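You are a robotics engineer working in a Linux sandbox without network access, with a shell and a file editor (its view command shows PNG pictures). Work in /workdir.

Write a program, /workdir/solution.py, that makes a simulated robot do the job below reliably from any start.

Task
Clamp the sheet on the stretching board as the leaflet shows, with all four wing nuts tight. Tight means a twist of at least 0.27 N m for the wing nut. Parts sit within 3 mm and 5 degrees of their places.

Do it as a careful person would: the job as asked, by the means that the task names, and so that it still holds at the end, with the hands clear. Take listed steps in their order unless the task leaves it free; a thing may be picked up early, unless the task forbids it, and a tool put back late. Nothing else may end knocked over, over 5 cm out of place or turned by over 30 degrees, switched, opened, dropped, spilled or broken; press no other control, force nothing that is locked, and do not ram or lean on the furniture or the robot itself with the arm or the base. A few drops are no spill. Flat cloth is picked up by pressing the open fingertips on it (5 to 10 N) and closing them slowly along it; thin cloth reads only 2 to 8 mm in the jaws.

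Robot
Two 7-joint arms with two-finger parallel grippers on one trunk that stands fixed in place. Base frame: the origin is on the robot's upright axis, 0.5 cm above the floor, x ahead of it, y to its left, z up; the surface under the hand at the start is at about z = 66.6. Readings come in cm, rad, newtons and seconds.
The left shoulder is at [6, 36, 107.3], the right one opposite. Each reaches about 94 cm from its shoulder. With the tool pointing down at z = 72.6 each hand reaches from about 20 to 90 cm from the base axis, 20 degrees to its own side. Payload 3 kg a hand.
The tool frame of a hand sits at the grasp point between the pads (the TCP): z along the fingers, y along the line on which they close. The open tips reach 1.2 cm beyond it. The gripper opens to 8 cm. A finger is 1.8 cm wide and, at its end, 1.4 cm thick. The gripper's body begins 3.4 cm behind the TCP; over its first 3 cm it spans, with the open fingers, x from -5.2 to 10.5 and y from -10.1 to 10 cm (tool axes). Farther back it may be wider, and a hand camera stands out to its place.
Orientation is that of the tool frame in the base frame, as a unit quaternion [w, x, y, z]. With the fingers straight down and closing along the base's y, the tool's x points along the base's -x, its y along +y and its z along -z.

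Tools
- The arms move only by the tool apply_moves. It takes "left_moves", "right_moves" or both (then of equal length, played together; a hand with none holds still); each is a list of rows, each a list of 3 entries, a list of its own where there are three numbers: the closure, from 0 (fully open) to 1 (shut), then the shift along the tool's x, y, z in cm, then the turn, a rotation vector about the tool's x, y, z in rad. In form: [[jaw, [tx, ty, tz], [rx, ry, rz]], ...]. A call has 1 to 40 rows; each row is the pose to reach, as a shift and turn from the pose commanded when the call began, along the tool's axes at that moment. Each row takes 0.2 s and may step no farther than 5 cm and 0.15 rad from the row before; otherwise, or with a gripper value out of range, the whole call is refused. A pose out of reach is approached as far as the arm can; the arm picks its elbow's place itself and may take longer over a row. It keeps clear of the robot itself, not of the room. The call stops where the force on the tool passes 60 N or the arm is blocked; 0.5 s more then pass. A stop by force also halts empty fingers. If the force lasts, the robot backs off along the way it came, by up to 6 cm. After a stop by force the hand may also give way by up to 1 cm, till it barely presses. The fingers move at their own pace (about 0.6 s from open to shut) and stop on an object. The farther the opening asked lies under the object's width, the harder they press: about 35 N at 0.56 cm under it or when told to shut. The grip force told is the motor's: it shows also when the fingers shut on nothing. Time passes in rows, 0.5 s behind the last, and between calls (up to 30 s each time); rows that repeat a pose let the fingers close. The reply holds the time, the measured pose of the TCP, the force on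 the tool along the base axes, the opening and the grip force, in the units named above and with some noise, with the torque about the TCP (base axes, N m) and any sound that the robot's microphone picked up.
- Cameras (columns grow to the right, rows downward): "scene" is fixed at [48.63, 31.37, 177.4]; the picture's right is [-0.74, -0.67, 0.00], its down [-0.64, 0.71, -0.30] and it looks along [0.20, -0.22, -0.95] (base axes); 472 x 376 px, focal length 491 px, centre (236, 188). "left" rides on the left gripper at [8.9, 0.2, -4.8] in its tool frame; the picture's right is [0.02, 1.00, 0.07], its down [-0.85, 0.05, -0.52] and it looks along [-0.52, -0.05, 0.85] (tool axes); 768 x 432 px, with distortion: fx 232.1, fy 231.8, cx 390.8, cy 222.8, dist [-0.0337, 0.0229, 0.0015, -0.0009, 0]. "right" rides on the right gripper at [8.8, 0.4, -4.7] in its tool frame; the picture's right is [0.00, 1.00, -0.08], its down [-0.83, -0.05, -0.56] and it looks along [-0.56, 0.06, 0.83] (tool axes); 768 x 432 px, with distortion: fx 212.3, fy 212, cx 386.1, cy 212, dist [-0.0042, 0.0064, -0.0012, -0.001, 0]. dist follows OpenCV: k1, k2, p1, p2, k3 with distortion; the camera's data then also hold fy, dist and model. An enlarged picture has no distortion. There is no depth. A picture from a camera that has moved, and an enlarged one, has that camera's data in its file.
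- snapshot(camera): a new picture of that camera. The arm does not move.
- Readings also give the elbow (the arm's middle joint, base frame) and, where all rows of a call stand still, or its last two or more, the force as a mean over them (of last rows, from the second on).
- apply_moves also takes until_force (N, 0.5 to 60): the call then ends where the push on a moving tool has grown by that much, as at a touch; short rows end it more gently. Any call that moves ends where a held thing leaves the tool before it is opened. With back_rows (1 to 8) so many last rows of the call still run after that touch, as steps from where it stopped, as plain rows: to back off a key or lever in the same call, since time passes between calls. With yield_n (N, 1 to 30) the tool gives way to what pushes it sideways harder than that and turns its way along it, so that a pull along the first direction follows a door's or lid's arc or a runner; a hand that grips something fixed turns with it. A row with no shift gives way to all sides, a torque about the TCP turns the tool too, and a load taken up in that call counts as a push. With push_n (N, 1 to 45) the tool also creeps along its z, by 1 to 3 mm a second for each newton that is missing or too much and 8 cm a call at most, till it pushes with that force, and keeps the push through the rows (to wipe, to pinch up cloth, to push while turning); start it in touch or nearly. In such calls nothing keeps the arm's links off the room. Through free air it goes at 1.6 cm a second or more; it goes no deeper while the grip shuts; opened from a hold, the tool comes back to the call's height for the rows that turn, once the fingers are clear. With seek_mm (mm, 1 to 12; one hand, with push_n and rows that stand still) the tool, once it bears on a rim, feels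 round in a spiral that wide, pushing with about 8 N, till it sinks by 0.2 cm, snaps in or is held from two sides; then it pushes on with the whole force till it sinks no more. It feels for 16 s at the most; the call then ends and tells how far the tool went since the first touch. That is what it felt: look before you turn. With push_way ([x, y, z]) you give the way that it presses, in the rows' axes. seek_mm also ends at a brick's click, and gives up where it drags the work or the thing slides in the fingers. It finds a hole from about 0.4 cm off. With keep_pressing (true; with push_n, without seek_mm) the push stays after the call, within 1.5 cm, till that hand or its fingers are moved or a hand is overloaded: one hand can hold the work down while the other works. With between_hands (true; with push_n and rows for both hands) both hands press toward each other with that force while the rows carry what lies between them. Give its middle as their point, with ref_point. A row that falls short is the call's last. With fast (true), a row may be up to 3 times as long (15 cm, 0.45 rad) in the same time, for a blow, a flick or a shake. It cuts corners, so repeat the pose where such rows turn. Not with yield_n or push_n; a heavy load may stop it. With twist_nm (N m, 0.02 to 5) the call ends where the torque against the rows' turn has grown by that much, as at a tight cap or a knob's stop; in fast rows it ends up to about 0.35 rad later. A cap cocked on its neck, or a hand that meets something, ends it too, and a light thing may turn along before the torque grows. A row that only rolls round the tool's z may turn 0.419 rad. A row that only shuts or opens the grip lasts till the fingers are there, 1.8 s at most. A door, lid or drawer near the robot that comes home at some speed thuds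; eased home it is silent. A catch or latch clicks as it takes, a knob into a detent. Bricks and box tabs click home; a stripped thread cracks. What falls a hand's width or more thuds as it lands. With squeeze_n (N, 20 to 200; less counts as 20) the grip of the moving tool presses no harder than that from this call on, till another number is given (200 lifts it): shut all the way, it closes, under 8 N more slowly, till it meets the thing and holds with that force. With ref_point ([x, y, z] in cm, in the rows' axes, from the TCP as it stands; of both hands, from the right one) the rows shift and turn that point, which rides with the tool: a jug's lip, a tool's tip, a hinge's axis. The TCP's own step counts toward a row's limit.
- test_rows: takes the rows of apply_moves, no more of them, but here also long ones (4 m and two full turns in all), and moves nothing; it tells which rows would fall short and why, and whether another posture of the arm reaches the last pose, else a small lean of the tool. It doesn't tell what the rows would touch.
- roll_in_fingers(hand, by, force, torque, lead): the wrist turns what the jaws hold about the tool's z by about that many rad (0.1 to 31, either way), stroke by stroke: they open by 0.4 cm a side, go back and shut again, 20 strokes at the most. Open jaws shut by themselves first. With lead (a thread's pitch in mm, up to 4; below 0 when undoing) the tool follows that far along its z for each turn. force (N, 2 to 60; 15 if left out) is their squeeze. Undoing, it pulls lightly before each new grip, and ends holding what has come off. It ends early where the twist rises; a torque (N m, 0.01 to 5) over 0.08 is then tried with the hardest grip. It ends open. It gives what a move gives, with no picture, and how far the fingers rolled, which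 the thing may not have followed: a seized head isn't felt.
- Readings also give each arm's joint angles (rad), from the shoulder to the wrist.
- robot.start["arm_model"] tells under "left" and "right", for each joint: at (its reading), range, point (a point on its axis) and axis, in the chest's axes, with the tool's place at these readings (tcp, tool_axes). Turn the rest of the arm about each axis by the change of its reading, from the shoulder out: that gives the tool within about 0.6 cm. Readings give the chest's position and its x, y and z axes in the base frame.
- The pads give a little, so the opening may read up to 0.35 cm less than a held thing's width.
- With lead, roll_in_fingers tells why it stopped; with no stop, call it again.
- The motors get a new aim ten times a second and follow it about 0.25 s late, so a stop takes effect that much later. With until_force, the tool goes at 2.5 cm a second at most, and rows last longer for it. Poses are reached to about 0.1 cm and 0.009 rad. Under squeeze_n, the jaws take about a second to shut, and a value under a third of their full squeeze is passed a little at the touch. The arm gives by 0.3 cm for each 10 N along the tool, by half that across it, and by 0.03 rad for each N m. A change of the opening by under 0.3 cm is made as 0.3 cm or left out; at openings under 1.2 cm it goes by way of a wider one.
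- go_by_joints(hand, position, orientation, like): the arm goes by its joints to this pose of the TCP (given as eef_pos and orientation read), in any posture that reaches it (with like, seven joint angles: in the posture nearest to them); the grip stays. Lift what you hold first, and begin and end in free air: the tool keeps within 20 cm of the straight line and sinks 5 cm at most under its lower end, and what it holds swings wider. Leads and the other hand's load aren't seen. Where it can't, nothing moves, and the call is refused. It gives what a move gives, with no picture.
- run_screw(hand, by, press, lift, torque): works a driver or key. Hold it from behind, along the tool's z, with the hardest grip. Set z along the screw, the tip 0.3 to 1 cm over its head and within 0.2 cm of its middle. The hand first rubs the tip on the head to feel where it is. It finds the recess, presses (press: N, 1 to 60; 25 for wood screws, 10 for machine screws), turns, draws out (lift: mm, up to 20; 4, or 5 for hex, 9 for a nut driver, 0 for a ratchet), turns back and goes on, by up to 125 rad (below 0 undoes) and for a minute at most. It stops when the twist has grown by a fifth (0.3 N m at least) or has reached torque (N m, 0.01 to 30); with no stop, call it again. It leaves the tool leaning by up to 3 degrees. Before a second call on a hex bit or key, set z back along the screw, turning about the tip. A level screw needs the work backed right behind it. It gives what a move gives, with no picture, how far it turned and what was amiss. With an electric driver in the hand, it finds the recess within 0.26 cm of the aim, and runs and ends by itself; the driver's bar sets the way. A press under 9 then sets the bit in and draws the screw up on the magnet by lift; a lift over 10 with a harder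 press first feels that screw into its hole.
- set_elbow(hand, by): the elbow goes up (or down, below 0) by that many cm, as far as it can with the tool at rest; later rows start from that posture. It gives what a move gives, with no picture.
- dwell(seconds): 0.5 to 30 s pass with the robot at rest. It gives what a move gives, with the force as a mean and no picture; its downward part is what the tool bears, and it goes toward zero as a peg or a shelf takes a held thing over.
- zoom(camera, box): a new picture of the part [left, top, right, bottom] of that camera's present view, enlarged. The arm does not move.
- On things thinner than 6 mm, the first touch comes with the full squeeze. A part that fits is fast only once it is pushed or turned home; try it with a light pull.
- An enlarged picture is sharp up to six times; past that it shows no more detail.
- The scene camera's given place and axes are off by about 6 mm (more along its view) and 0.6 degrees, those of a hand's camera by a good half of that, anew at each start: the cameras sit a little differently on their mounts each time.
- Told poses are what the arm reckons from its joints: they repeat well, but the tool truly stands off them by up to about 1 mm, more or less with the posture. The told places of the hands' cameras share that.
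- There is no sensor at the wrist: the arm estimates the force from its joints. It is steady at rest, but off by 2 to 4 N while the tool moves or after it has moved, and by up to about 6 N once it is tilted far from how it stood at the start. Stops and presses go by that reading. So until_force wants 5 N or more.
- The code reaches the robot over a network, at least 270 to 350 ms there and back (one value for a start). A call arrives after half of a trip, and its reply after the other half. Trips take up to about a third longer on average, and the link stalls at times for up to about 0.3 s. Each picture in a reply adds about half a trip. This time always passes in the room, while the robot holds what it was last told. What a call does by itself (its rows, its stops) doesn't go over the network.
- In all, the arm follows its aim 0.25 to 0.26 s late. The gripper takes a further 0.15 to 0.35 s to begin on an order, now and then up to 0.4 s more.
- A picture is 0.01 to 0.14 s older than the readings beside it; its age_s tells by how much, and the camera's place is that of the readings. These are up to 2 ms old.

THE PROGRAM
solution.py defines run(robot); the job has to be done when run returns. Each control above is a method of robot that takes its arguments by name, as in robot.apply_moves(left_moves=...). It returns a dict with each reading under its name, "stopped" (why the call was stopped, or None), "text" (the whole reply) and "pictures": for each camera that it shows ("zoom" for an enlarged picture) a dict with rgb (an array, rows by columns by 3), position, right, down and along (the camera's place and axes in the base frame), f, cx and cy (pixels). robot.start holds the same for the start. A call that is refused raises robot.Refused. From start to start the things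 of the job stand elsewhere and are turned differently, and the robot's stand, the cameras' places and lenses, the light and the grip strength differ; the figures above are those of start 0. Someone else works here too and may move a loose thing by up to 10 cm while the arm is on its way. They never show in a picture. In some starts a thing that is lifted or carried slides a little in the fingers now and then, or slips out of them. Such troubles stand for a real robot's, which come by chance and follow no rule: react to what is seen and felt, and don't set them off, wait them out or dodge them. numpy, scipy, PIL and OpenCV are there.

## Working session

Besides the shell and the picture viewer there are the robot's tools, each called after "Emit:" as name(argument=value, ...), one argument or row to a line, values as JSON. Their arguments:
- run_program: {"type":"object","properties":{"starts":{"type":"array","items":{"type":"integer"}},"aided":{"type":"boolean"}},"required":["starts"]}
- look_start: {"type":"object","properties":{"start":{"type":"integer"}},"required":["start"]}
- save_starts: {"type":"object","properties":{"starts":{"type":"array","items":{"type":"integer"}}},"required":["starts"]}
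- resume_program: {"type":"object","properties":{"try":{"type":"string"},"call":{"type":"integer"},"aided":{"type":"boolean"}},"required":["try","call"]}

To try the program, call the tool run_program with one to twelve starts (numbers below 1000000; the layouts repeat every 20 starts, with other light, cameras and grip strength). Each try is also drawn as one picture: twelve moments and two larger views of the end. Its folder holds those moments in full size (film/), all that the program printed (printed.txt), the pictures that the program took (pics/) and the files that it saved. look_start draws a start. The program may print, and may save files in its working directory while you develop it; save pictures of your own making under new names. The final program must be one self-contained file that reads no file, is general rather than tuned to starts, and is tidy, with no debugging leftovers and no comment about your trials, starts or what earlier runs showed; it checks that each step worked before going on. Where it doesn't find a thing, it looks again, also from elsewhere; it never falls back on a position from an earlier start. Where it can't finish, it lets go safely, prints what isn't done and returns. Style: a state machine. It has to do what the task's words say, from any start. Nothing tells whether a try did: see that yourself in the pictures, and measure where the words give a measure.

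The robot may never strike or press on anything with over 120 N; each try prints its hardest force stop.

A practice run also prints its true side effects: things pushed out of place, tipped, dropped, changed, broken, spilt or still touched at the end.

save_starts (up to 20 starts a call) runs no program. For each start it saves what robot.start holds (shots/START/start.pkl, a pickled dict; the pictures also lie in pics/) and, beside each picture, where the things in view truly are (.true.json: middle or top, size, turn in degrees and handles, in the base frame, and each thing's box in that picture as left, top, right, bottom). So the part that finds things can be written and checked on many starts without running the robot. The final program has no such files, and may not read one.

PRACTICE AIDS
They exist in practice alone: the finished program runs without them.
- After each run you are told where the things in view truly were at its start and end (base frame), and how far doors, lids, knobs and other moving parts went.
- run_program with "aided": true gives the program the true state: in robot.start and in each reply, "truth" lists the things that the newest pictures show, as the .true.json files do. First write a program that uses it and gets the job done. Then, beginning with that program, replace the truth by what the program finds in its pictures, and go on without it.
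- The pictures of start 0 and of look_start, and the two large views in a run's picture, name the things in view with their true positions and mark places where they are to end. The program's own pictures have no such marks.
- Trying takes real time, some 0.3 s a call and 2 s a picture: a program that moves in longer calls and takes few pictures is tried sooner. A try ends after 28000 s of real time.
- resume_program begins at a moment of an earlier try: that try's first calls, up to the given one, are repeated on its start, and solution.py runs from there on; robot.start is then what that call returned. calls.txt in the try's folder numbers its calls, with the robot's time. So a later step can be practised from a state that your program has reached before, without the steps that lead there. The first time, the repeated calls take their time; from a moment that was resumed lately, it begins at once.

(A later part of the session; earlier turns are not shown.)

```bash
cd /workdir && cat src/b_sheet.py src/c_rig.py
```

```text
# ------------------------------------------------------------------ the sheet, and the cameras' true mounts

SHEET = np.array([22.05, 15.45])  # at scale 1, as are the other sizes of the kit
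PAD_FACE = box([0.9], [-0.83, 0.83], [-0.6, 0.93])  # the black side of the shut pads, in tool axes


def sheet_shape(x):
    """x: middle (3), yaw of the long side, length, width."""
    return placed([box([-x[4] / 2, x[4] / 2], [-x[5] / 2, x[5] / 2], [0])], x[:3], turn(UP * x[3]))


def spot_sheet(view):
    """The sheet in one view, its distance judged from its size; None if it isn't seen whole."""
    best, best_score = None, 0.0
    for image in (view.smooth[..., 2], -warmth(view.smooth), view.smooth[..., 2] - 250 * warmth(view.smooth)):
        for level in np.linspace(*np.percentile(image, [35, 99.7]), 16):
            mask = cv2.morphologyEx((image > level).astype(np.uint8) & view.free, cv2.MORPH_OPEN, np.ones((3, 3)))
            for contour in cv2.findContours(mask, cv2.RETR_LIST, cv2.CHAIN_APPROX_SIMPLE)[0]:
                if cv2.contourArea(contour) < 900 or view.ray(contour[:, 0])[:, 2].max() > -0.2:
                    continue
                rim = (view.on_level(contour[:, 0], view.place[2] - 30.0) - view.place)[:, :2].astype(np.float32)
                middle, (a, b), angle = cv2.minAreaRect(rim)
                yaw = np.radians(angle) + (np.pi / 2 if b > a else 0.0)
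                a, b = max(a, b), min(a, b)
                misshape = abs(np.log(a / b * SHEET[1] / SHEET[0])) + 1 - cv2.contourArea(rim) / (a * b)
                grow = 1.1 * np.sqrt(SHEET.prod() / (a * b))
                x = np.r_[view.place + grow * np.r_[middle, -30.0], yaw, grow * a, grow * b]
                if misshape > 0.2 or not (20 < x[0] < 110 and abs(x[1]) < 60 and 40 < x[2] < 115):
                    continue
                weights, _ = outline(view, sheet_shape(x), 4.0)
                inner, outer = (sample(view.smooth, view.project(weights @ sheet_shape(x + [0, 0, 0, 0, d, d])[0]))
                                for d in (-2.4, 1.8))
                framed = np.mean((warmth(outer) > warmth(inner) + 0.06) & (outer[:, 2] < inner[:, 2])
                                 & (outer[:, 0] > 0.6 * inner[:, 0]) & (outer[:, 1] < 1.1 * inner[:, 1]))
                if framed > 0.7 and framed - 2 * misshape > best_score:
                    best, best_score = x, framed - 2 * misshape
    return best


def locate_sheet(sightings):
    """The sheet from two (view, spotted sheet) sightings that agree on it; None if no two do."""
    best, least = None, 1.0
    for pair in itertools.combinations(sightings, 2):
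        rays = [(view.place, unit(x[:3] - view.place)) for view, x in pair]
        middle, miss = meeting_point(rays)
        near, far = [np.r_[middle, x[3], x[4:] * norm(middle - view.place) / norm(x[:3] - view.place)]
                     for view, x in sorted(pair, key=lambda seen: norm(middle - seen[0].place))]
        doubt = max(miss / 2.0, abs(np.log(near[4] / far[4])) / 0.12, abs(wrap(near[3] - far[3], np.pi)) / 0.15,
                    0.25 / max(norm(rays[0][1] - rays[1][1]), 1e-3))
        if doubt < least and 0.8 < near[4] / SHEET[0] < 1.45:
            best, least = near, doubt
    return best


def leaving_paper(view, sheet, reach):
    """An edge strength for the sheet's rim. In a wide search it ignores edges with wood on their inside."""
    if reach < 0.35:
        return to_warmer
    paper = np.median(warmth(sample(view.smooth, view.project(sheet[:3] + ring(5.0, 0)))))
    return lambda inner, outer: (np.maximum(warmth(outer) - warmth(inner), 0)
                                 * np.clip((paper + 0.23 - warmth(inner)) / 0.1, 0, 1))


def fit_mounts(views, pads, sheet, fixes, reaches):
    """Fit the sheet and the cameras' mount corrections; also gives the least support of each hand's views.

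    views: {hand: views of the sheet}; pads: {hand: (view, tool place, tool axes) with the jaws shut}.
    """
    prior = np.r_[sheet, np.zeros(14)]
    spread = np.r_[3, 3, 3, 0.1, 3, 3, ([0.3] * 3 + [0.004] * 3 + [0.1]) * 2]
    x = np.r_[sheet, fixes["left"], 0, fixes["right"], 0]
    where = {"left": 6, "right": 13}
    faces = {hand: placed([PAD_FACE], place, axes) for hand, (_, place, axes) in pads.items()}

    def apply(y):
        for hand, at in where.items():
            for view in views[hand] + list(pads.get(hand, ())[:1]):
                view.correct(y[at:at + 6])
        return sheet_shape(y)
    for reach in reaches:
        parts = apply(x)
        edges = [(hand, Edges(view, parts, max(2.5, reach * view.px_per_cm(x[:3])), leaving_paper(view, x, reach)))
                 for hand in HANDS for view in views[hand]]
        pad_edges = {hand: Edges(view, faces[hand], 0.6 * reach * view.px_per_cm(place), to_brighter,
                                 lambda points: (points - place) @ axes[:, 2] > -0.4)
                     for hand, (view, place, axes) in pads.items()}

        def misses(y):
            moved = apply(y)
            return np.concatenate([e.misses(moved) + y[where[hand] + 6] for hand, e in edges]
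                                  + [0.5 * e.misses(faces[hand]) for hand, e in pad_edges.items()])
        x = robust_fit(misses, x, prior, spread, max(1.2, 4 * reach))
    parts = apply(x)
    support = {hand: [e.support(parts, 2.5) for h, e in edges if h == hand] for hand in HANDS}
    for hand, e in pad_edges.items():
        support[hand].append(e.support(faces[hand], 4.0))
    return x[:6], {hand: x[at:at + 6] for hand, at in where.items()}, support


# ------------------------------------------------------------------ the robot


class Trouble(Exception):
    """A step didn't work out; the state machine looks again and retries."""


def shoulder(hand):
    return np.array([6.0, 36.0 * SIDE[hand], 107.3])


def reach_left(hand, place, axes=FINGERS_DOWN):
    """By how many cm the arm could stretch farther than it must for this pose."""
    back = shoulder(hand) - (place - 20.7 * axes[:, 2])
    along = back @ axes[:, 2]
    return 71.9 - np.hypot(along, np.sqrt(max(back @ back - along ** 2, 0.0)) - 8.8)


def lean_and_yaw(hand, place, axes):
    """The tool's lean from upright, its yaw unwrapped into the wrist's range, and the turn left there."""
    tip = np.cross(-UP, axes[:, 2])
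    lean = unit(tip) * np.arctan2(norm(tip), -axes[2, 2])
    middle = bearing(place - shoulder(hand)) - SIDE[hand] * np.pi / 4
    off = wrap(bearing(-(turn(-lean) @ axes)[:, 0]) - middle)
    return lean, middle + off, 2.86 - abs(off)


def between(hand, start, end, step=3.5):
    """The poses on a straight way, at most `step` cm apart, turning the way round that the wrist allows."""
    (lean0, yaw0, _), (lean1, yaw1, _) = lean_and_yaw(hand, *start), lean_and_yaw(hand, *end)
    count = int(max(norm(end[0] - start[0]) / step, np.hypot(norm(lean1 - lean0), yaw1 - yaw0) / 0.115)) + 1
    return [(start[0] + s * (end[0] - start[0]), turn(lean0 + s * (lean1 - lean0)) @ tool_axes(yaw0 + s * (yaw1 - yaw0)))
            for s in np.arange(1, count + 1) / count]


def can_reach(hand, place, axes, spare=1.0):
    return (reach_left(hand, place, axes) > spare and lean_and_yaw(hand, place, axes)[2] > 0
            and norm(flat(place - 20.7 * axes[:, 2] - shoulder(hand))) > 24)


def within_reach(hand, place, axes):
    """The place, drawn toward the shoulder as far as the arm needs it."""
    for _ in range(6):
        place = place + unit(flat(shoulder(hand) - place)) * max(3.0 - reach_left(hand, place, axes), 0.0)
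    return place


def closure(opening):
    return float(np.clip(1 - opening / 8, 0, 1))


def finger_parts(width):
    """The fingers and the underside of the gripper in tool axes, a little too large."""
    parts = [box([-1.6, 1.6], [-10, 10], [-3.2, -8])]
    for side in (1, -1):
        face = width / 2 - 0.05
        parts.append(box([-1, 1], [side * face, side * (face + 1.55)], [-0.7, TIP]))
        parts.append(np.vstack([box([-1, 1], [side * (face + 0.7), side * (face + 1.8)], [-0.5]),
                                box([-1.2, 1.2], [side * (face + 1.2), side * (face + 3.0)], [-3.4])]))
    return parts


class Rig:
    """The two arms and their cameras, commanded in base coordinates."""

    def __init__(self, robot):
        self.robot = robot
        self.now = dict(robot.start)
        self.jaw = {hand: closure(self.width(hand)) for hand in HANDS}
        self.fix = {camera: np.zeros(6) for camera in HANDS + ("scene",)}
        self.mounts = {hand: [] for hand in HANDS}
        self.lens = {}

    def call(self, control, **arguments):
        try:
            reply = getattr(self.robot, control)(**arguments)
        except self.robot.Refused as refusal:
            raise Trouble(f"{control} was refused: {refusal}") from refusal
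        self.now.update(reply)
        return reply

    def pose(self, hand):
        w, x, y, z = self.now[hand + "_orientation"]
        return np.array(self.now[hand + "_eef_pos"], float), Rotation.from_quat([x, y, z, w]).as_matrix()

    def width(self, hand):
        return float(self.now[hand + "_gripper_width"])

    def force(self, hand):
        return np.array(self.now[hand + "_force"], float)

    def play(self, rows_by_hand, **options):
        """Play (jaw, shift, turn) rows; gives why they were stopped, or None."""
        for hand, rows in rows_by_hand.items():
            self.jaw[hand] = rows[-1][0]
            options[hand + "_moves"] = [[float(jaw), list(map(float, shift)), list(map(float, spin))]
                                        for jaw, shift, spin in rows]
        return self.call("apply_moves", **options)["stopped"]

    def follow(self, hand, poses, hold=0, opening=None, **options):
        """Go through (place, axes) poses, one a row; gives why that was stopped, or None."""
        jaw = self.jaw[hand] if opening is None else closure(opening)
        poses = poses + poses[-1:] * hold
        while poses:
            start, start_axes = self.pose(hand)
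            rows = [(jaw, start_axes.T @ (place - start), turn_vector(start_axes.T @ axes)) for place, axes in poses[:40]]
            rows = list(itertools.takewhile(lambda row: norm(row[2]) < 3.0, rows))
            stopped = self.play({hand: rows}, **options)
            if stopped:
                return stopped
            poses = poses[len(rows):]
            if poses:
                poses = between(hand, self.pose(hand), poses[0]) + poses[1:]
        return None

    def move(self, hand, place, axes=None, step=3.5, **how):
        start = self.pose(hand)
        return self.follow(hand, between(hand, start, (place, start[1] if axes is None else axes), step), **how)

    def go(self, hand, place, axes=None, within=0.6, **how):
        """Move through free air, and check the arrival."""
        axes = self.pose(hand)[1] if axes is None else axes
        for _ in range(3):
            stopped = self.move(hand, place, axes, **how)
            if stopped:
                raise Trouble(stopped)
            here, here_axes = self.pose(hand)
            miss = max(norm(here - place), 8 * norm(turn_vector(here_axes.T @ axes)))
            if miss < within:
                return
        if miss > max(within, 0.4):
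            raise Trouble(f"the {hand} hand fell short by {miss:.1f} cm")

    def would_reach(self, hand, place, axes):
        """Ask the robot whether the arm gets to this pose from where it is."""
        start, start_axes = self.pose(hand)
        rows = [[self.jaw[hand], (start_axes.T @ (p - start)).tolist(), turn_vector(start_axes.T @ a).tolist()]
                for p, a in between(hand, (start, start_axes), (place, axes))[::-4][::-1]]
        return f"{hand} hand would fall short" not in self.call("test_rows", **{hand + "_moves": rows})

    def yaw(self, hand):
        return lean_and_yaw(hand, *self.pose(hand))[1]

    def spin(self, hand, angle, step=0.4, **options):
        """Roll the tool about its own axis, clockwise seen from above; gives why that was stopped, or None."""
        count = int(abs(angle) / step) + 1
        return self.play({hand: [(self.jaw[hand], STILL, UP * angle * (i + 1) / count) for i in range(count)]}, **options)

    def touch_down(self, hand, lowest, force=6.0, step=0.2):
        """Sink straight down, to the height `lowest` at most; tells whether something was met."""
        return self.move(hand, at_height(self.pose(hand)[0], lowest), step=step, until_force=force) is not None

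    def set_jaws(self, hand, opening, **options):
        self.play({hand: [(closure(opening), STILL, STILL)] * 2}, **options)
        return self.width(hand)

    def mount(self, hand):
        """The camera's corrected place and axes in the tool frame."""
        place = np.mean([m[0] for m in self.mounts[hand]], axis=0)
        axes = Rotation.from_matrix(np.mean([m[1] for m in self.mounts[hand]], axis=0)).as_matrix()
        return place + axes @ self.fix[hand][:3], axes @ turn(self.fix[hand][3:])

    def tool_in(self, hand, view):
        """The tool's pose when the view was taken; the camera's data are finer than the readings."""
        place, axes = self.mount(hand)
        tool = view.axes @ axes.T
        return view.place - tool @ place, tool

    def picture(self, camera, around=None):
        """A new view; a hand camera's is enlarged to the points `around`, if given."""
        if around is None:
            view = View(self.call("snapshot", camera=camera)["pictures"][camera], self.fix[camera])
            self.lens[camera] = view
        else:
            reply = self.call("zoom", camera=camera, box=self._frame(camera, around))
            view = View(reply["pictures"]["zoom"], self.fix[camera])
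        if camera in HANDS:
            place, axes = self.pose(camera)
            if len(self.mounts[camera]) < 8:
                self.mounts[camera].append((axes.T @ (view.told_place - place), axes.T @ view.told_axes))
            view.mask_out(placed(finger_parts(self.width(camera)), place, axes))
        return view

    def _frame(self, hand, points):
        (place, axes), (eye, eye_axes), lens = self.pose(hand), self.mount(hand), self.lens[hand]
        local = ((points - place) @ axes - eye) @ eye_axes
        pixels = lens.centre + lens.focal * local[:, :2] / np.maximum(local[:, 2:], 0.5)
        low = np.clip(pixels.min(axis=0), 0, lens.size - 40)
        high = np.clip(pixels.max(axis=0), low + 40, lens.size)
        return [int(v) for v in (*low, *high)]

    def view_place(self, hand, target, axes, distance, rise=0.08):
        """Where the TCP is when the camera sees the target from that distance, a little above its middle."""
        eye, eye_axes = self.mount(hand)
        return target - axes @ (eye + distance * eye_axes @ unit([0, -rise, 1]))
```

```bash
cd /workdir && cat src/d_site.py src/e_find.py
```

```text
# ------------------------------------------------------------------ the kit, and what is known of the workplace

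WING = [(0.49, 0.2), (1.02, 0.45), (1.52, 0.95), (1.63, 1.15), (1.57, 1.55), (1.37, 1.73), (1.02, 1.73), (0.83, 1.6),
        (0.41, 0.74)]  # its profile: distance from the nut's axis, height over the nut's base
CORNERS = [(1, 1), (1, -1), (-1, -1), (-1, 1)]
SEATS = [("short", 0, 1), ("short", 2, 3), ("long", 1, 2), ("long", 3, 0)]  # a bar's kind and its two studs

Part = namedtuple("Part", "kind place axes")  # place: the middle of the underside; x along a bar or the wings
Block = namedtuple("Block", "middle axes half")


class Kit:
    """The shapes of the parts; sizes in plan and heights each have their own scale."""

    def __init__(self, wide, high):
        self.wide, self.high = wide, high
        self.scale = np.array([wide, wide, high])
        self.board = self.scale * [26.4, 19.91, 1.75]
        self.studs = self.scale * [11.43, 8.15, 2.33]
        self.tray = self.scale * [28.13, 18.18, 1.146]
        self.tray_floor = 0.516 * high
        self.size = {"short": self.scale * [18.71, 2.42, 1.4], "long": self.scale * [25.28, 2.42, 1.4],
                     "nut": self.scale * [3.26, 1.3, 1.74]}
        self.bar_width, self.bar_height = self.size["long"][1:]
        self.span = self.size["nut"][0]
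        self.shapes = {"short": self._bar("short", 0.0), "long": self._bar("long", 0.5), "nut": self._nut()}

    def _bar(self, kind, lap_from):
        length, width, height = self.size[kind]
        across = [-width / 2, width / 2]
        return [box([width - length / 2, length / 2 - width], across, [0, height]),
                box([-length / 2, length / 2], across, [lap_from * height, (lap_from + 0.5) * height])]

    def _nut(self):
        wings = [np.array([(side * out, y, z) for out, z in WING for y in (-0.125, 0.125)]) for side in (1, -1)]
        return [piece * self.scale for piece in [np.vstack([ring(0.652, 0, 16), ring(0.55, 0.87, 16)])] + wings]

    def shape(self, part):
        return placed(self.shapes[part.kind], part.place, part.axes)

    def middle(self, part):
        return part.place + part.axes[:, 2] * self.size[part.kind][2] / 2

    def block(self, part):
        return Block(self.middle(part), part.axes, self.size[part.kind] / 2)

    def stud(self, top):
        radius = 0.26 * self.wide
        return [top + np.vstack([ring(radius, -1.9), ring(radius, -0.11), ring(0.71 * radius, 0)])]


def relative(part, place, axes):
    """The part as seen from a tool at that pose."""
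    return Part(part.kind, (part.place - place) @ axes, axes.T @ part.axes)


def absolute(held, place, axes):
    return Part(held.kind, place + axes @ held.place, axes @ held.axes)


def slab(x, size, z):
    """The upright block of that size which stands at x = (x, y, yaw) on the level z."""
    return Block(at_height(x, z + size[2] / 2), turn(UP * x[2]), np.asarray(size) / 2)


def corners(block):
    return block.middle + box(*[(-h, h) for h in block.half]) @ block.axes.T


def balls(points, radius):
    return np.column_stack([points, np.full(len(points), radius)])


def finger_balls(width):
    """Balls (x, y, z, radius) in tool axes that stand for the fingers when clearances are judged."""
    tip = box(np.linspace(-0.9, 0.9, 5), width / 2 + np.linspace(0, 1.4, 4), [TIP, 0.4])
    shank = [(x, width / 2 + y, z) for x in (-1, 0, 1) for y, z in ((1.6, -0.5), (2.0, -1.4), (2.5, -2.4))]
    finger = np.vstack([tip, shank])
    return balls(np.vstack([finger, finger * [1, -1, 1]]), 0.0)


BODY_BALLS = np.vstack([
    balls(box([-1.5, 0, 1.5], np.linspace(-9.9, 9.9, 15), [-3.6]), 0.5),  # the gripper's underside
    balls(box([-2.5, 2.5], [-10, 10], [-6]), 0.5),
    balls(box([-4.9], [-2, 0, 2], [-4.8, -7]), 0.5),  # the box on its back
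    balls([(x, y, z) for x, z in ((10.3, -3.9), (11.8, -5.6), (8.8, -4.9)) for y in (-2, -0.7, 0.7, 2)], 0.5),  # camera
    balls(box([0], [0], [-14, -21, -28]), 6.0)])  # wrist


def clearance(blocks, shape, poses):
    """For each pose of the tool, the least distance between the balls of the shape and the blocks."""
    points = np.array([place + shape[:, :3] @ axes.T for place, axes in poses])
    gaps = [((np.abs((points - b.middle) @ b.axes) - b.half).max(axis=2) - shape[:, 3]).min(axis=1) for b in blocks]
    return np.min(gaps + [np.full(len(poses), 20.0)], axis=0)


class Site:
    """Where everything was last seen."""

    def __init__(self, sheet):
        self.sheet = sheet
        self.kit = Kit(self.wide(), self.wide())
        self.trays = []  # (x, y, yaw)
        self.screens = {}  # the leaflet and any wall, as blocks
        self.loose = []  # parts that are still to be fitted
        self.seated = set()  # seats that hold their bar
        self.capped = set()  # studs that have a nut on them
        self.tight = set()  # studs whose nut is tight

    def wide(self):
        return float(np.sum(self.sheet[4:]) / SHEET.sum())

    @property
    def middle(self):
        return self.sheet[:3]

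    @property
    def table(self):
        return self.sheet[2] - self.kit.board[2]

    @property
    def ahead(self):
        """The yaw of that axis of the board which points away from the robot."""
        return wrap(self.sheet[3], np.pi / 2)

    def stud(self, index):
        return self.middle + turn(UP * self.sheet[3]) @ (self.kit.studs * [*CORNERS[index], 1])

    def bar_in(self, seat):
        a, b = self.stud(seat[1]), self.stud(seat[2])
        return Part(seat[0], at_height((a + b) / 2, self.sheet[2]), turn(UP * bearing(b - a)))

    def bars(self):
        return [part for part in self.loose if part.kind != "nut"] + [self.bar_in(seat) for seat in self.seated]

    def nuts(self):
        return [part for part in self.loose if part.kind == "nut"]

    def floors(self):
        trays = [slab(x, [*self.kit.tray[:2], self.kit.tray_floor], self.table) for x in self.trays]
        return [slab(self.sheet[[0, 1, 3]], self.kit.board, self.table)] + trays

    def level(self, point):
        """The height of the table, tray or board at that point."""
        tops = [b.middle[2] + b.half[2] for b in self.floors() if np.all(np.abs(flat(point - b.middle) @ b.axes) < b.half)]
        return max(tops + [self.table])

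    def blocks(self, without=None, above=0.0):
        """What a hand has to keep clear of, leaving out one part and whatever is lower than `above`."""
        kit = self.kit
        found = self.floors() + list(self.screens.values())
        for i in range(4):
            size = [kit.span, kit.span, 3.2 * kit.high] if i in self.capped else [0.6, 0.6, kit.studs[2]]
            found.append(slab(at_height(self.stud(i), 0), size, self.sheet[2]))
        for x, axis, side in itertools.product(self.trays, (0, 1), (1, -1)):
            tray = slab(x, kit.tray, self.table)
            half = np.where(np.arange(3) == axis, 0.25 * kit.wide, tray.half)
            found.append(Block(tray.middle + side * tray.axes @ (tray.half - half), tray.axes, half))
        found += [kit.block(part) for part in self.bars() + self.nuts() if part is not without]
        return [block for block in found if corners(block)[:, 2].max() > above]

    def replace(self, old, new):
        self.loose = [part for part in self.loose + [new] if part is not old and part is not None]


# ------------------------------------------------------------------ finding things


class Plan:
    """A square grid on a level, on which views are laid out as if seen from straight above."""

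    def __init__(self, middle, half, per_cm):
        self.per_cm = per_cm
        self.points = middle + self.offsets(half)

    def offsets(self, half):
        steps = np.arange(-int(half * self.per_cm), int(half * self.per_cm) + 1) / self.per_cm
        return np.stack(np.meshgrid(steps, steps, [0.0], indexing="ij"), axis=-1)[:, :, 0]

    def lay_out(self, view):
        return sample(view.smooth, view.project(self.points)), view.shows(self.points)

    def search(self, image, pattern, half, yaws, allowed=1.0):
        """The (x, y, yaw) at which the image is highest on the pattern's first area against its second."""
        best, best_score = None, -np.inf
        for yaw in yaws:
            local = self.offsets(half) @ turn(UP * yaw)
            high, low = pattern(local[..., 0], local[..., 1])
            score = cv2.filter2D(image.astype(np.float32), -1, high / high.sum() - low / low.sum()) * allowed
            if score.max() > best_score:
                best, best_score = at_height(self.points.reshape(-1, 3)[score.argmax()], yaw), float(score.max())
        return best, best_score


def rectangle(length, width, border=1.5):
    def pattern(u, v):
        outside = np.maximum(np.abs(u) - length / 2, np.abs(v) - width / 2)
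        return outside < 0, (outside > 0.3) & (outside < border)
    return pattern


def foot_line(length, depth):
    def pattern(u, v):
        inside = (u > 0) & (u < depth) & (np.abs(v) < length / 2)
        return inside, (u > -2) & (u < 1) & (np.abs(v) < length / 2 + 3) & ~inside
    return pattern


def brassiness(rgb):
    return np.log((rgb[..., 1] + 15.0) / (rgb[..., 2] + 15.0))


def table_colour(view, site):
    points = Plan(at_height(site.middle, site.table), 55, 0.7).points
    seen = view.shows(points) & (np.abs((points - site.middle) @ heading(site.ahead)) < 16)
    colours = sample(view.smooth, view.project(points))[seen] if seen.sum() > 50 else view.smooth.reshape(-1, 3)[::97]
    order = np.argsort(warmth(colours))
    return np.median(colours[order[int(0.55 * len(order)):int(0.85 * len(order))]], axis=0)


def find_surroundings(views, site):
    """The trays, and the leaflet and walls that the hands have to keep clear of."""
    kit, plan = site.kit, Plan(at_height(site.middle, site.table), 85, 2)
    board = site.floors()[0]
    sums = np.zeros((4,) + plan.points.shape[:2])
    for view in views:
        (colours, seen), table = plan.lay_out(view), table_colour(view, site)
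        cooler = warmth(table) - warmth(colours)
        votes = [seen, (cooler > 0.28) & (colours[..., 0] < 0.8 * table[0]), cooler > 0.18, cooler > 0.11]
        sums += np.array(votes) * seen * np.linalg.norm(plan.points - view.place, axis=2) ** -3.0
    local = (plan.points - site.middle) @ turn(UP * site.ahead)
    off_board = np.any(np.abs((plan.points - board.middle) @ board.axes) > board.half + 0.5, axis=2)
    tray_like, paper_like, wall_like = (sums[1:] + 0.4e-12) / (sums[0] + 1e-12) * off_board
    trays, screens = [], {}
    for side in (1, -1):
        x, score = plan.search(tray_like, rectangle(*kit.tray[:2]), 23, site.ahead + np.arange(-0.8, 0.81, 0.04),
                               (np.abs(side * local[..., 1] - 30) < 16) & (np.abs(local[..., 0]) < 25))
        if score > 0.3:
            x, _ = fit_outline(views, lambda y: [corners(slab(y, kit.tray, site.table))], x, [1, 1, 0.05],
                               (1.0, 0.5, 0.25), strength=to_warmer)
            trays.append(x)
            paper_like *= np.any(np.abs((plan.points - at_height(x, site.table)) @ turn(UP * x[2])) > kit.tray / 2 + 1, axis=2)
    x, score = plan.search(paper_like, foot_line(38 * kit.wide, 3), 28, site.ahead + np.arange(-0.9, 0.91, 0.04),
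                           (np.abs(local[..., 0] - 23) < 14) & (np.abs(local[..., 1]) < 25))
    if score > 0.45:
        axes, half = turn(UP * x[2]) @ turn([0, 0.58, 0]), np.array([1.5, 20.5, 14.5]) * kit.wide
        screens["leaflet"] = Block(at_height(x, site.table) + axes @ (half * [1, 0, 1]), axes, half)
    for side in (1, -1):
        x, score = plan.search(wall_like, foot_line(50, 8), 30, site.ahead + side * np.pi / 2 + np.arange(-0.6, 0.61, 0.04),
                               (np.abs(side * local[..., 1] - 62) < 14) & (np.abs(local[..., 0]) < 25))
        if score > 0.55:
            screens[f"wall {side}"] = slab(x + 5 * heading(x[2]), [10, 200, 100], site.table)
    return trays, screens


def fit_board(view, site, guess):
    """The board's (x, y, yaw) from the part of the sheet that the seated bars leave in view, and its support."""
    (length, width), axes = site.sheet[4:] / 2, turn(UP * site.sheet[3])
    frame = [box([s * length, s * (length + 2)], [-width - 2, width + 2], [0]) for s in (1, -1)]
    frame += [box([-length - 2, length + 2], [s * width, s * (width + 2)], [0]) for s in (1, -1)]
    frame += [(piece - site.middle) @ axes for seat in site.seated for piece in site.kit.shape(site.bar_in(seat))]
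    x = np.array(guess)
    for reach in (1.5, 0.8, 0.4, 0.2, 0.12):
        middle, to_local = at_height(x, site.sheet[2]), turn(UP * x[2])
        rim = leaving_paper(view, middle, reach)
        x, support = fit_outline(
            [view], lambda y: placed(frame, at_height(y, middle[2]), turn(UP * y[2])), x, [1, 1, 0.1], [reach],
            strength=lambda wood, paper: rim(paper, wood),
            wanted=lambda points: np.all(np.abs((points - middle) @ to_local)[:, :2] < [length + 0.1, width + 0.1], axis=1))
    return x, support[0]


def search_board(view, site):
    """The board's rough (x, y, yaw) after it has been moved."""
    plan = Plan(site.middle, 32, 3)
    colours, seen = plan.lay_out(view)
    paper = colours[..., 2] / np.percentile(colours[seen][:, 2], 97) - warmth(colours)
    return plan.search(np.where(seen, paper, np.median(paper)), rectangle(*site.sheet[4:] - 0.8), 18,
                       site.sheet[3] + np.arange(-0.6, 0.61, 0.04), np.linalg.norm(plan.points - site.middle, axis=2) < 14)[0]


def room_in_front(views, site):
    """How far the board's middle is from the table's front edge, along the board's axis."""
    steps = np.arange(site.kit.board[0 if abs(wrap(site.sheet[3], np.pi)) < np.pi / 4 else 1] / 2 + 2, 45, 0.5)
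    points = at_height(site.middle, site.table) + (box(-steps, np.linspace(-9, 9, 19), [0]) @ turn(UP * site.ahead).T)
    bare = np.zeros(len(points))
    for view in views:
        bare += view.shows(points) & (contrast(sample(view.smooth, view.project(points)), table_colour(view, site)) < 0.3)
    beyond = np.mean(bare.reshape(len(steps), -1) > 0, axis=1) < 0.5
    return steps[np.argmax(beyond)] if beyond.any() else steps[-1]


def find_holes(view, site):
    """The small dark spots on wood that one view shows, on the level of a bar's top in its tray."""
    kit = site.kit
    plan = Plan(view.on_level(view.size / 2, site.table + kit.tray_floor + kit.bar_height), 36, 7)
    colours, seen = plan.lay_out(view)
    shade = np.log(colours[..., 0] + 10)
    around = (np.abs(np.linalg.norm(plan.offsets(1.0), axis=2) - 0.68 * kit.wide) < 0.08).astype(np.uint8)
    wood = seen & (warmth(colours) > warmth(table_colour(view, site)) - 0.35)
    depth = (cv2.erode(shade, around) - shade) * cv2.erode(wood.astype(np.uint8), around)
    peaks = (depth > 0.08) & (depth == cv2.dilate(depth, np.ones((7, 7))))
    return plan.points[peaks][np.argsort(-depth[peaks])[:24]]


def guess_bars(view, site):
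    """Bars that could lie between two holes: an even strip with an edge along each side."""
    kit, table, guesses = site.kit, table_colour(view, site), []
    for (a, b), (kind, spacing, hole_level) in itertools.product(
            itertools.combinations(find_holes(view, site), 2),
            (("long", 2 * kit.studs[0], kit.bar_height), ("short", 2 * kit.studs[1], kit.bar_height / 2))):
        shrink = spacing / norm(b - a)
        if not 0.88 < shrink < 1.07:
            continue
        bar = Part(kind, view.place + shrink * ((a + b) / 2 - view.place) - UP * hole_level, turn(UP * bearing(b - a)))
        spots = box(np.linspace(-0.38, 0.38, 16) * spacing, np.array([-0.7, -0.25, 0.25, 0.7]) * kit.bar_width, [kit.bar_height])
        colours = sample(view.smooth, view.project(bar.place + spots @ bar.axes.T)).reshape(16, 4, 3)
        even = np.mean(contrast(colours[:, 1:3], np.median(colours[:, 1], axis=0)) < 0.25)
        edged = np.mean(contrast(colours[:, [1, 2]], colours[:, [0, 3]]) > 0.1)
        wooden = np.mean(warmth(colours[:, 1:3]) > warmth(table) - 0.12)
        if min(even, wooden) > 0.7 and edged > 0.55:
            guesses.append((even + edged, bar))
    return guesses


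def fit_part(views, kit, part, spread, reaches, pivot=None, **search):
    """Refine a part's pose; spread and reaches say how far. Also gives each view's support."""
    pivot = kit.middle(part) if pivot is None else pivot

    def moved(x):
        change = turn(part.axes @ x[3:])
        return Part(part.kind, pivot + part.axes @ x[:3] + change @ (part.place - pivot), change @ part.axes)
    x, support = fit_outline(views, lambda y: kit.shape(moved(y)), np.zeros(6), spread, reaches, **search)
    return moved(x), support


def find_bars(views, site):
    bars = []
    for _, guess in sorted((g for view in views for g in guess_bars(view, site)), key=lambda g: -g[0])[:24]:
        if all(norm(flat(guess.place - bar.place)) > 2.0 for bar in bars):
            near = sorted((v for v in views if v.shows(guess.place)), key=lambda v: norm(v.place - guess.place))[:3]
            if len(near) > 1:
                bar, support = fit_part(near, site.kit, guess, [1, 1, 1, 0.03, 0.05, 0.05], (0.6, 0.4, 0.25, 0.15))
                if sorted(support)[-2] > 0.6 and -0.5 < bar.place[2] - site.level(bar.place) < 5:
                    bars.append(bar)
    return bars


def brass_spots(view, site):
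    """Rays to the nut-sized brass patches of one view."""
    plan = Plan(view.on_level(view.size / 2, site.table + 1), 40, 5)
    (colours, seen), table = plan.lay_out(view), table_colour(view, site)
    brass = brassiness(colours) - brassiness(table) - np.abs(redness(colours) - redness(table) - 0.1)
    bars = [piece for bar in site.bars() for piece in site.kit.shape(bar)]
    brass -= 0.25 * sample(view.cover(bars, 2), view.project(plan.points), cv2.INTER_NEAREST)
    brass = np.clip((brass - 0.15) / 0.3, 0, 1).astype(np.float32) * seen
    near, wide = (cv2.GaussianBlur(brass, (0, 0), size * site.kit.wide * plan.per_cm) for size in (0.85, 2.5))
    peaks = (near - 1.2 * wide > 0.09) & (near == cv2.dilate(near, np.ones((15, 15))))
    return [(view.place, unit(point - view.place)) for point in plan.points[peaks]]


def find_nuts(views, site):
    """Roughly where nuts are: brass patches on which two views agree."""
    rays = [ray for view in views for ray in brass_spots(view, site) if ray[1][2] < -0.5]
    meetings = sorted(((*meeting_point([rays[i], rays[j]]), i, j) for i, j in itertools.combinations(range(len(rays)), 2)
                       if norm(rays[i][0] - rays[j][0]) > 5), key=lambda m: m[1] + 0.3 * abs(m[0][2] - site.level(m[0]) - 0.7))
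    nuts, used = [], set()
    for point, miss, i, j in meetings:
        local = (point - site.middle) @ turn(UP * site.ahead)
        if miss < 0.7 and -1.5 < point[2] - site.table < 6.5 and abs(local[0]) < 45 and abs(local[1]) < 66 and not used & {i, j}:
            used |= {n for n, (origin, way) in enumerate(rays) if norm(np.cross(point - origin, way)) < 1.7}
            nuts.append(Part("nut", at_height(point, site.level(point)), np.eye(3)))
    return nuts


def brass_patch(view, point, span):
    """The mask of the brass patch nearest to the point in a close view; None if there is none."""
    brass = brassiness(view.smooth) - 0.7 * redness(view.smooth)
    rows, columns = np.indices(brass.shape)
    middle, scale = view.project(point), view.px_per_cm(point)
    distance = np.hypot(columns - middle[0], rows - middle[1]) / scale / span
    inner, outer = brass[(distance < 0.6) & (view.free > 0)], brass[(distance > 0.7) & (distance < 1.2) & (view.free > 0)]
    if min(len(inner), len(outer)) < 200:
        return None
    high, low = np.percentile(inner, 93), np.percentile(outer, 80)
    mask = ((brass > low + 0.35 * (high - low)) & (distance < 0.8)).astype(np.uint8) & view.free
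    brush = cv2.getStructuringElement(cv2.MORPH_ELLIPSE, (int(0.06 * scale) * 2 + 1,) * 2)
    mask = cv2.morphologyEx(cv2.morphologyEx(mask, cv2.MORPH_CLOSE, brush), cv2.MORPH_OPEN, brush)
    count, labels = cv2.connectedComponents(mask)
    keep = [i for i in range(1, count) if distance[labels == i].mean() < 0.5]
    mask = np.isin(labels, keep).astype(np.uint8)
    return mask if high - low > 0.25 and mask.sum() > 0.06 * (scale * span) ** 2 else None


def leaving_brass(inner, outer):
    return np.maximum(brassiness(inner) - brassiness(outer), 0) * 0.5 + 0.3 * contrast(inner, outer)


def nut_postures():
    """Ways in which a nut may stand, lie or lean, each with how unlikely it is."""
    yaws = np.arange(0, 2 * np.pi, np.pi / 9)
    postures = [(0.0, turn(UP * yaw)) for yaw in yaws[:9]]
    for yaw, tip, roll in itertools.product(yaws, (0.45, 0.9, 1.4, 1.85, 2.3), (-0.9, -0.45, 0, 0.45, 0.9)):
        postures.append((0.0 if (tip, roll) == (1.85, 0) else 0.04, turn(UP * yaw) @ turn([tip, 0, 0]) @ turn(UP * roll)))
    return postures


def fit_nut(views, kit, point):
    """The pose of the nut near the point, from close views; None if no nut is there."""
    masks = [brass_patch(view, point, kit.span) for view in views]
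    if any(mask is None for mask in masks):
        return None
    rays = [(view.place, view.ray(np.argwhere(mask).mean(axis=0)[::-1])) for view, mask in zip(views, masks)]
    middle = meeting_point(rays)[0]

    def overlap(nut):
        covers = [view.cover(kit.shape(nut)) & view.free for view in views]
        return np.mean([np.count_nonzero(c & m) / np.count_nonzero(c | m) for c, m in zip(covers, masks)])
    guesses = [(doubt, Part("nut", middle - axes[:, 2] * 0.75 * kit.high, axes)) for doubt, axes in nut_postures()]
    fits = [fit_part(views, kit, guess, [0.3] * 6, (0.4, 0.3, 0.15, 0.08), strength=leaving_brass)
            for _, guess in sorted(guesses, key=lambda g: g[0] - overlap(g[1]))[:5]]
    quality, nut = max(((overlap(nut) + np.mean(support), nut) for nut, support in fits), key=lambda f: f[0])
    return nut if quality > 1.35 else None
```

```bash
cd /workdir && cat src/f_move.py src/g_plan.py
```

```text
# ------------------------------------------------------------------ getting about, and looking


def nearer_hand(point):
    return max(HANDS, key=lambda hand: reach_left(hand, point) - 100 * (not can_reach(hand, point, FINGERS_DOWN, -50)))


class Mover:
    """Takes one hand at a time through free air, clear of everything known, while the other stands aside."""

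    def __init__(self, rig, site):
        self.rig, self.site = rig, site
        self.parked = set()

    def clearance(self, poses, opening=8.0, held=None, **which):
        shape = [finger_balls(opening), BODY_BALLS]
        if held is not None:
            length, width, _ = self.site.kit.size[held.kind] / 2
            shape.append(balls(held.place + box(np.linspace(-length, length, 25), [-width, 0, width], [0]) @ held.axes.T, 0.2))
        return clearance(self.site.blocks(**which), np.vstack(shape), poses)

    def park(self, hand):
        if hand not in self.parked:
            side = SIDE[hand]
            place = np.array([42, side * max(44, side * self.site.middle[1] + 38), self.site.table + 27])
            self.fly(hand, place, FINGERS_DOWN, within=4.0)
            self.parked.add(hand)

    def travel(self, hand, place, axes, **how):
        self.park(OTHER[hand])
        self.fly(hand, place, axes, **how)

    def fly(self, hand, place, axes, held=None, within=0.6, hold=0, opening=None):
        """Go up, across and down to the pose, by the lowest way that is clear."""
        self.parked.discard(hand)
        start, start_axes = self.rig.pose(hand)
        step = 3.5 if held is None else 2.5
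        best, best_gap = None, -np.inf
        for lift, share in itertools.product((0, 2.5, 5, 9, 15), (None, 0.0, 1.0, 0.5)):
            first, last = (at_height(p, max(start[2], place[2]) + lift) for p in (start, place))
            stops = [(first, start_axes), (last, axes)]
            if share is not None:
                pivot = first + share * (last - first) - heading(self.site.ahead) * (8 if share == 0.5 else 0)
                stops[1:1] = [(pivot, start_axes), (pivot, axes)]
            way = [pose for a, b in zip(stops, stops[1:]) for pose in between(hand, a, b, step)]
            gap = min(self.clearance(way, max(self.rig.width(hand), opening or 0), held).min(),
                      1.0 + min(reach_left(hand, *pose) for pose in way))
            if gap > best_gap + 0.1:
                best, best_gap = between(hand, (start, start_axes), stops[0], 2.0) + way[:1] + way, gap
            if gap > 0.9:
                break
        stopped = self.rig.follow(hand, best + between(hand, best[-1], (place, axes), 2.0), hold, opening)
        if stopped:
            raise Trouble(stopped)
        here, here_axes = self.rig.pose(hand)
        if max(norm(here - place), 8 * norm(turn_vector(here_axes.T @ axes))) > within:
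            self.rig.go(hand, place, axes, within, hold=hold)

    def look_from(self, hand, place, axes, around=None, opening=8.0):
        self.travel(hand, within_reach(hand, place, axes), axes, within=6.0, hold=2, opening=opening)
        return self.rig.picture(hand, around)

    def look_at_sheet(self, hand, axes, distance, margin=2.0):
        around = sheet_shape(self.site.sheet + [0, 0, 0, 0, margin, margin])[0]
        return self.look_from(hand, self.rig.view_place(hand, self.site.middle, axes, distance), axes, around)

    def look_twice(self, hand, around, distance, yaw=None):
        """Two close views of the points, the second from a little to the side of the first."""
        target, (eye, _) = around.mean(axis=0), self.rig.mount(hand)
        yaw = bearing(target - shoulder(hand)) if yaw is None else yaw
        best, best_cost = None, np.inf
        for farther, swing, rise, aside in itertools.product((1, 1.3, 1.7), (0, 0.6, -0.6), (0.1, -0.1), (0, 4, -4)):
            axes = tool_axes(yaw + swing, -0.05)
            middle = self.rig.view_place(hand, target, axes, distance * farther, rise)
            poses = [(within_reach(hand, middle + axes[:, 1] * (aside + s), axes), axes) for s in (-4.5, 4.5)]
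            sights = [(target - place) @ axes - eye for place, _ in poses]
            hidden = any(-sight[0] > 0.95 * sight[2] or not can_reach(hand, *pose) for sight, pose in zip(sights, poses))
            cost = max(1.2 - self.clearance(poses).min(), 0.0) + hidden
            if cost < best_cost:
                best, best_cost = poses, cost
            if cost == 0:
                break
        best.sort(key=lambda pose: norm(pose[0] - self.rig.pose(hand)[0]))
        return [self.look_from(hand, *pose, around) for pose in best]

    def survey_views(self, hand, shift):
        """Wide views of that hand's half of the table; `shift` moves all of them."""
        site, side = self.site, SIDE[hand]
        toward = [unit(flat(x - site.middle)) for x in site.trays if side * (x[1] - site.middle[1]) > 0]
        yaw = bearing(toward[0]) - side * np.pi / 2 if toward else site.ahead
        views = []
        for ahead, out, pitch in ((5, 37, -0.3), (-7, 37, -0.55), (-7, 15, -0.55), (4, 12, -0.3)):
            place = at_height(site.middle + turn(UP * yaw) @ [ahead, side * out, 0], site.table + 29) + shift
            views.append(self.look_from(hand, place, tool_axes(yaw, pitch), opening=0.0))
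        return views

    def measure_stud(self, hand, index, yaw=None):
        site = self.site
        guess = site.stud(index)
        bare = site.kit.studs[2] - sum(index in seat[1:] for seat in site.seated) * site.kit.bar_height / 2
        for distance in (10.5, 13.0):
            views = self.look_twice(hand, guess + box([-1.4, 1.4], [-1.4, 1.4], [-1.6, 0.6]), distance, yaw)
            top, support = fit_outline(views, site.kit.stud, guess, [0.3] * 3, (0.35, 0.25, 0.15, 0.06, 0.03),
                                       wanted=lambda points: points[:, 2] > guess[2] - min(bare - 0.15, 1.5))
            if min(support) > 0.55 and norm(top - guess) < 0.7:
                return top
        raise Trouble("a stud isn't where the sheet says it is")

    def measure_nut(self, hand, point):
        views = self.look_twice(hand, point + box([-3.2, 3.2], [-3.2, 3.2], [0]), 14.0)
        return fit_nut(views, self.site.kit, point)

    def track_board(self, hand):
        """See where the board is now; gives the view that showed it."""
        site = self.site
        for swing in (0.0, 0.5, -0.5):
            view = self.look_at_sheet(hand, tool_axes(site.ahead + swing, -0.3), 27, margin=6.0)
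            x, support = fit_board(view, site, site.sheet[[0, 1, 3]])
            if support < 0.75:
                view = self.rig.picture(hand)
                x, support = fit_board(view, site, search_board(view, site))
            if support > 0.6:
                site.sheet[[0, 1, 3]] = x
                return view
        raise Trouble("the board isn't where it was")


# ------------------------------------------------------------------ choosing grips

Grasp = namedtuple("Grasp", "hand place axes opening cost")
PITCHES = (-0.38, 0.8)  # how far the hand can pitch either way with its fingertips on a surface


def end_for_end(bar):
    return Part(bar.kind, bar.place, bar.axes @ turn(UP * np.pi))


def tool_for(held, place, axes):
    """The tool's pose that puts the held part at this pose."""
    tool = axes @ held.axes.T
    return place - tool @ held.place, tool


def standing_pitch(held):
    """The tool's pitch at which a nut held across its wings has them upward."""
    return float(np.arctan2(held.axes[0, 2], -held.axes[2, 2]))


class Planner:
    """Chooses how parts are taken and put down; grips like those that failed before cost more."""

    def __init__(self, mover):
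        self.mover, self.site = mover, mover.site
        self.failed = []

    def failures_near(self, point):
        return [grasp for grasp in self.failed if norm(flat(grasp.place - point)) < 2.5]

    def _rank(self, grasps, part, level):
        """The reachable grasps whose fingers and body are clear, the best first."""
        ranked = []
        for opening in {grasp.opening for grasp in grasps}:
            group = [g for g in grasps if g.opening == opening and can_reach(g.hand, g.place, g.axes)]
            if not group:
                continue
            gaps = self.mover.clearance([(g.place, g.axes) for g in group], opening, without=part, above=level + 0.1)
            for grasp, gap in zip(group, gaps):
                repeats = sum(norm(old.axes - grasp.axes) < 0.3 for old in self.failures_near(grasp.place))
                if gap > 0.08:
                    ranked.append(grasp._replace(cost=grasp.cost + max(0.5 - gap, 0.0) + 0.7 * repeats))
        return sorted(ranked, key=lambda grasp: grasp.cost)

    def _first_reached(self, options):
        """The first of the (hand, place, axes, ...) options that the robot says it gets to."""
        return next((o for o in options[:4] + options[4:60:5] if self.mover.rig.would_reach(*o[:3])), None)

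    def bar_grasp(self, bar, hand, from_ends, pitches=(0.0,)):
        """A grip across the bar, one of `from_ends` cm from the end that is under the camera."""
        kit, grasps = self.site.kit, []
        lying = bar if bar.axes[2, 2] < 0.998 else Part(bar.kind, bar.place, turn(UP * bearing(bar.axes[:, 0])))
        over_rim = kit.tray[2] - kit.tray_floor + 0.2
        for way, from_end, pitch, tips, slack in itertools.product(
                (lying, end_for_end(lying)), from_ends, pitches, (0.25, over_rim), (1.2, 0.6)):
            axes = way.axes @ tool_axes(0.0, pitch)
            height = tips + TIP * np.cos(pitch) + 0.9 * abs(np.sin(pitch))
            place = way.place + way.axes @ [from_end - kit.size[bar.kind][0] / 2, 0, height]
            askew = abs(wrap(bearing(way.axes[:, 0]) - bearing(place - shoulder(hand))))
            cost = 0.1 * abs(from_end - from_ends[0]) + abs(pitch) + tips + 0.2 * askew - 0.3 * slack
            grasps.append(Grasp(hand, place, axes, kit.bar_width + slack, cost))
        return self._first_reached(self._rank(grasps, bar, bar.place[2] + 0.15))

    def seating(self, seat, hand):
        """The seat's studs, first the one to be under the camera, and where the bar may be held for that."""
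        kit, options = self.site.kit, []
        for studs in (seat[1:], seat[:0:-1]):
            near, far = (self.site.stud(i) for i in studs)
            along, axes = unit(far - near), tool_axes(bearing(far - near))
            poses = {d: (near + along * (d - kit.bar_width / 2) - UP * 0.8, axes) for d in (8.0, 6.5, 5.0)}
            clear = self.mover.clearance(list(poses.values()), above=near[2] + 3) > 0.3
            from_ends = [d for (d, pose), free in zip(poses.items(), clear) if free and can_reach(hand, *pose)]
            if from_ends:
                options.append((abs(wrap(bearing(along) - bearing(near - shoulder(hand)) + 0.3 * SIDE[hand])), studs, from_ends))
        return min(options)[1:] if options else None

    def nut_grasp(self, nut, wanted_hand):
        """A grip across the wing tips from which the nut can be stood up; failing that, any pinch."""
        kit, grasps = self.site.kit, []
        level = max(self.site.level(kit.middle(nut)) - 0.2, np.vstack(kit.shape(nut))[:, 2].min())
        upright = nut.axes[2, 2] > 0.97
        for quarter, pitch, slack in itertools.product(range(4), (-0.38, -0.27, -0.15, 0.0, 0.3, 0.55, 0.75), (1.3, 0.6)):
            by_tips = quarter % 2 == 1
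            for skew, aside in itertools.product((0.0, 0.2, -0.2), (0.0,) if by_tips else (0.0, 0.4, -0.4, 0.75, -0.75)):
                axes = tool_axes(bearing(nut.axes[:, 0]) + quarter * np.pi / 2 + skew, pitch)
                across = (np.vstack(kit.shape(nut)) - nut.place) @ axes[:, 1]
                aim = nut.place + nut.axes[:, 2] * kit.high * (1.25 if by_tips else 0.6)
                aim = aim + axes[:, 1] * ((across.max() + across.min()) / 2 - (aim - nut.place) @ axes[:, 1])
                aim = aim + axes[:, 0] * (aside + 0.5 * np.sin(pitch) * (abs(pitch) > 0.4))
                depth = max(0.45, TIP + (0.9 * abs(np.sin(pitch)) + level + 0.1 - aim[2]) / np.cos(pitch))
                if depth > 1.05 or by_tips and abs(nut.axes[2, 0]) > 0.15:
                    continue
                place = aim - axes[:, 2] * depth
                wish = standing_pitch(relative(nut, place, axes))
                cost = min(abs(wish - np.clip(wish, *PITCHES)), 0.9) if by_tips else 1.3
                cost += (2.0 if upright else 0.3) * abs(pitch) + 2 * abs(skew) + 0.4 * abs(aside) - 0.2 * slack
                for hand in HANDS:
                    unwanted = hand != (wanted_hand if upright else nearer_hand(place))
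                    strain = 0.1 * abs(wrap(bearing(-axes[:, 0]) - bearing(place - shoulder(hand))))
                    grasps.append(Grasp(hand, place, axes, round(np.ptp(across) + slack, 1),
                                        cost + strain + unwanted * (0.3 + upright + 0.05 * abs(place[1]))))
        return self._first_reached(self._rank(grasps, nut, level + 0.15))

    def put_down(self, hand, held):
        """The tool's pose that rests the held part on the board, a nut as nearly upright as can be."""
        site, options = self.site, []
        if held.kind == "nut":
            wish = standing_pitch(held)
            stands = abs(held.axes[1, 0]) > 0.85 and abs(wish - np.clip(wish, *PITCHES)) < 0.8
            pitches = np.clip(wish, *PITCHES) * np.array([1, 0.9, 0.8, 0.6, 0]) if stands else [wish := 0.0]
            turns = [(3 * abs(pitch - wish), tool_axes(yaw, pitch)) for pitch in pitches for yaw in np.arange(24) * np.pi / 12]
            spots, level = box([0, -3, 3, -6, 6], [0, -2, 2], [0]), site.sheet[2]
        else:
            turns = [(0.0, tool_for(held, STILL, turn(UP * (site.sheet[3] + half)))[1]) for half in (0, np.pi)]
            spots = box([0], [0, -2, 2], [0])
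            level = site.sheet[2]
        for (cost, axes), spot in itertools.product(turns, spots):
            part = absolute(held, STILL, axes)
            middle = site.middle + turn(UP * site.sheet[3]) @ spot
            place = at_height(middle - site.kit.middle(part), level - np.vstack(site.kit.shape(part))[:, 2].min())
            outward = bearing(place - shoulder(hand))
            if held.kind == "nut" and not stands:
                cost += 0.3 * abs(wrap(bearing(-part.axes[:, 2]) - outward))
            cost += 0.15 * abs(wrap(bearing(-axes[:, 0]) - outward - 1.6 * SIDE[hand] * (axes[2, 0] > 0.3))) + 0.03 * norm(spot)
            cost += sum(max(7.0 - norm(flat(other.place - middle)), 0.0) for other in site.loose)
            if can_reach(hand, place, axes):
                options.append((hand, place, axes, cost))
        if options:
            gaps = self.mover.clearance([o[1:3] for o in options], site.kit.span + 1.5, above=level + 0.3)
            options = sorted((o for o, gap in zip(options, gaps) if gap > 0.0), key=lambda o: o[3])
        best = self._first_reached(options)
        if best is None:
            raise Trouble("there is no room on the board to put a part down")
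        return best[1:3]

    def stroke_start(self, hand, place):
        """The yaw from which the hand has most room for half a turn clockwise at this place."""
        easiest = bearing(place - shoulder(hand)) - 0.3 * SIDE[hand] + np.pi / 2

        def cost(yaw):
            poses = [(place, tool_axes(yaw - a)) for a in np.linspace(-0.2, np.pi + 0.2, 16)]
            cramped = max(1.5 - self.mover.clearance(poses, above=place[2] + 3).min(), 0.0)
            return 5 * (min(lean_and_yaw(hand, *pose)[2] for pose in poses) < 0) + cramped + 0.2 * abs(yaw - easiest)
        return min(easiest + np.arange(-1.2, 1.21, 0.15), key=cost)
```

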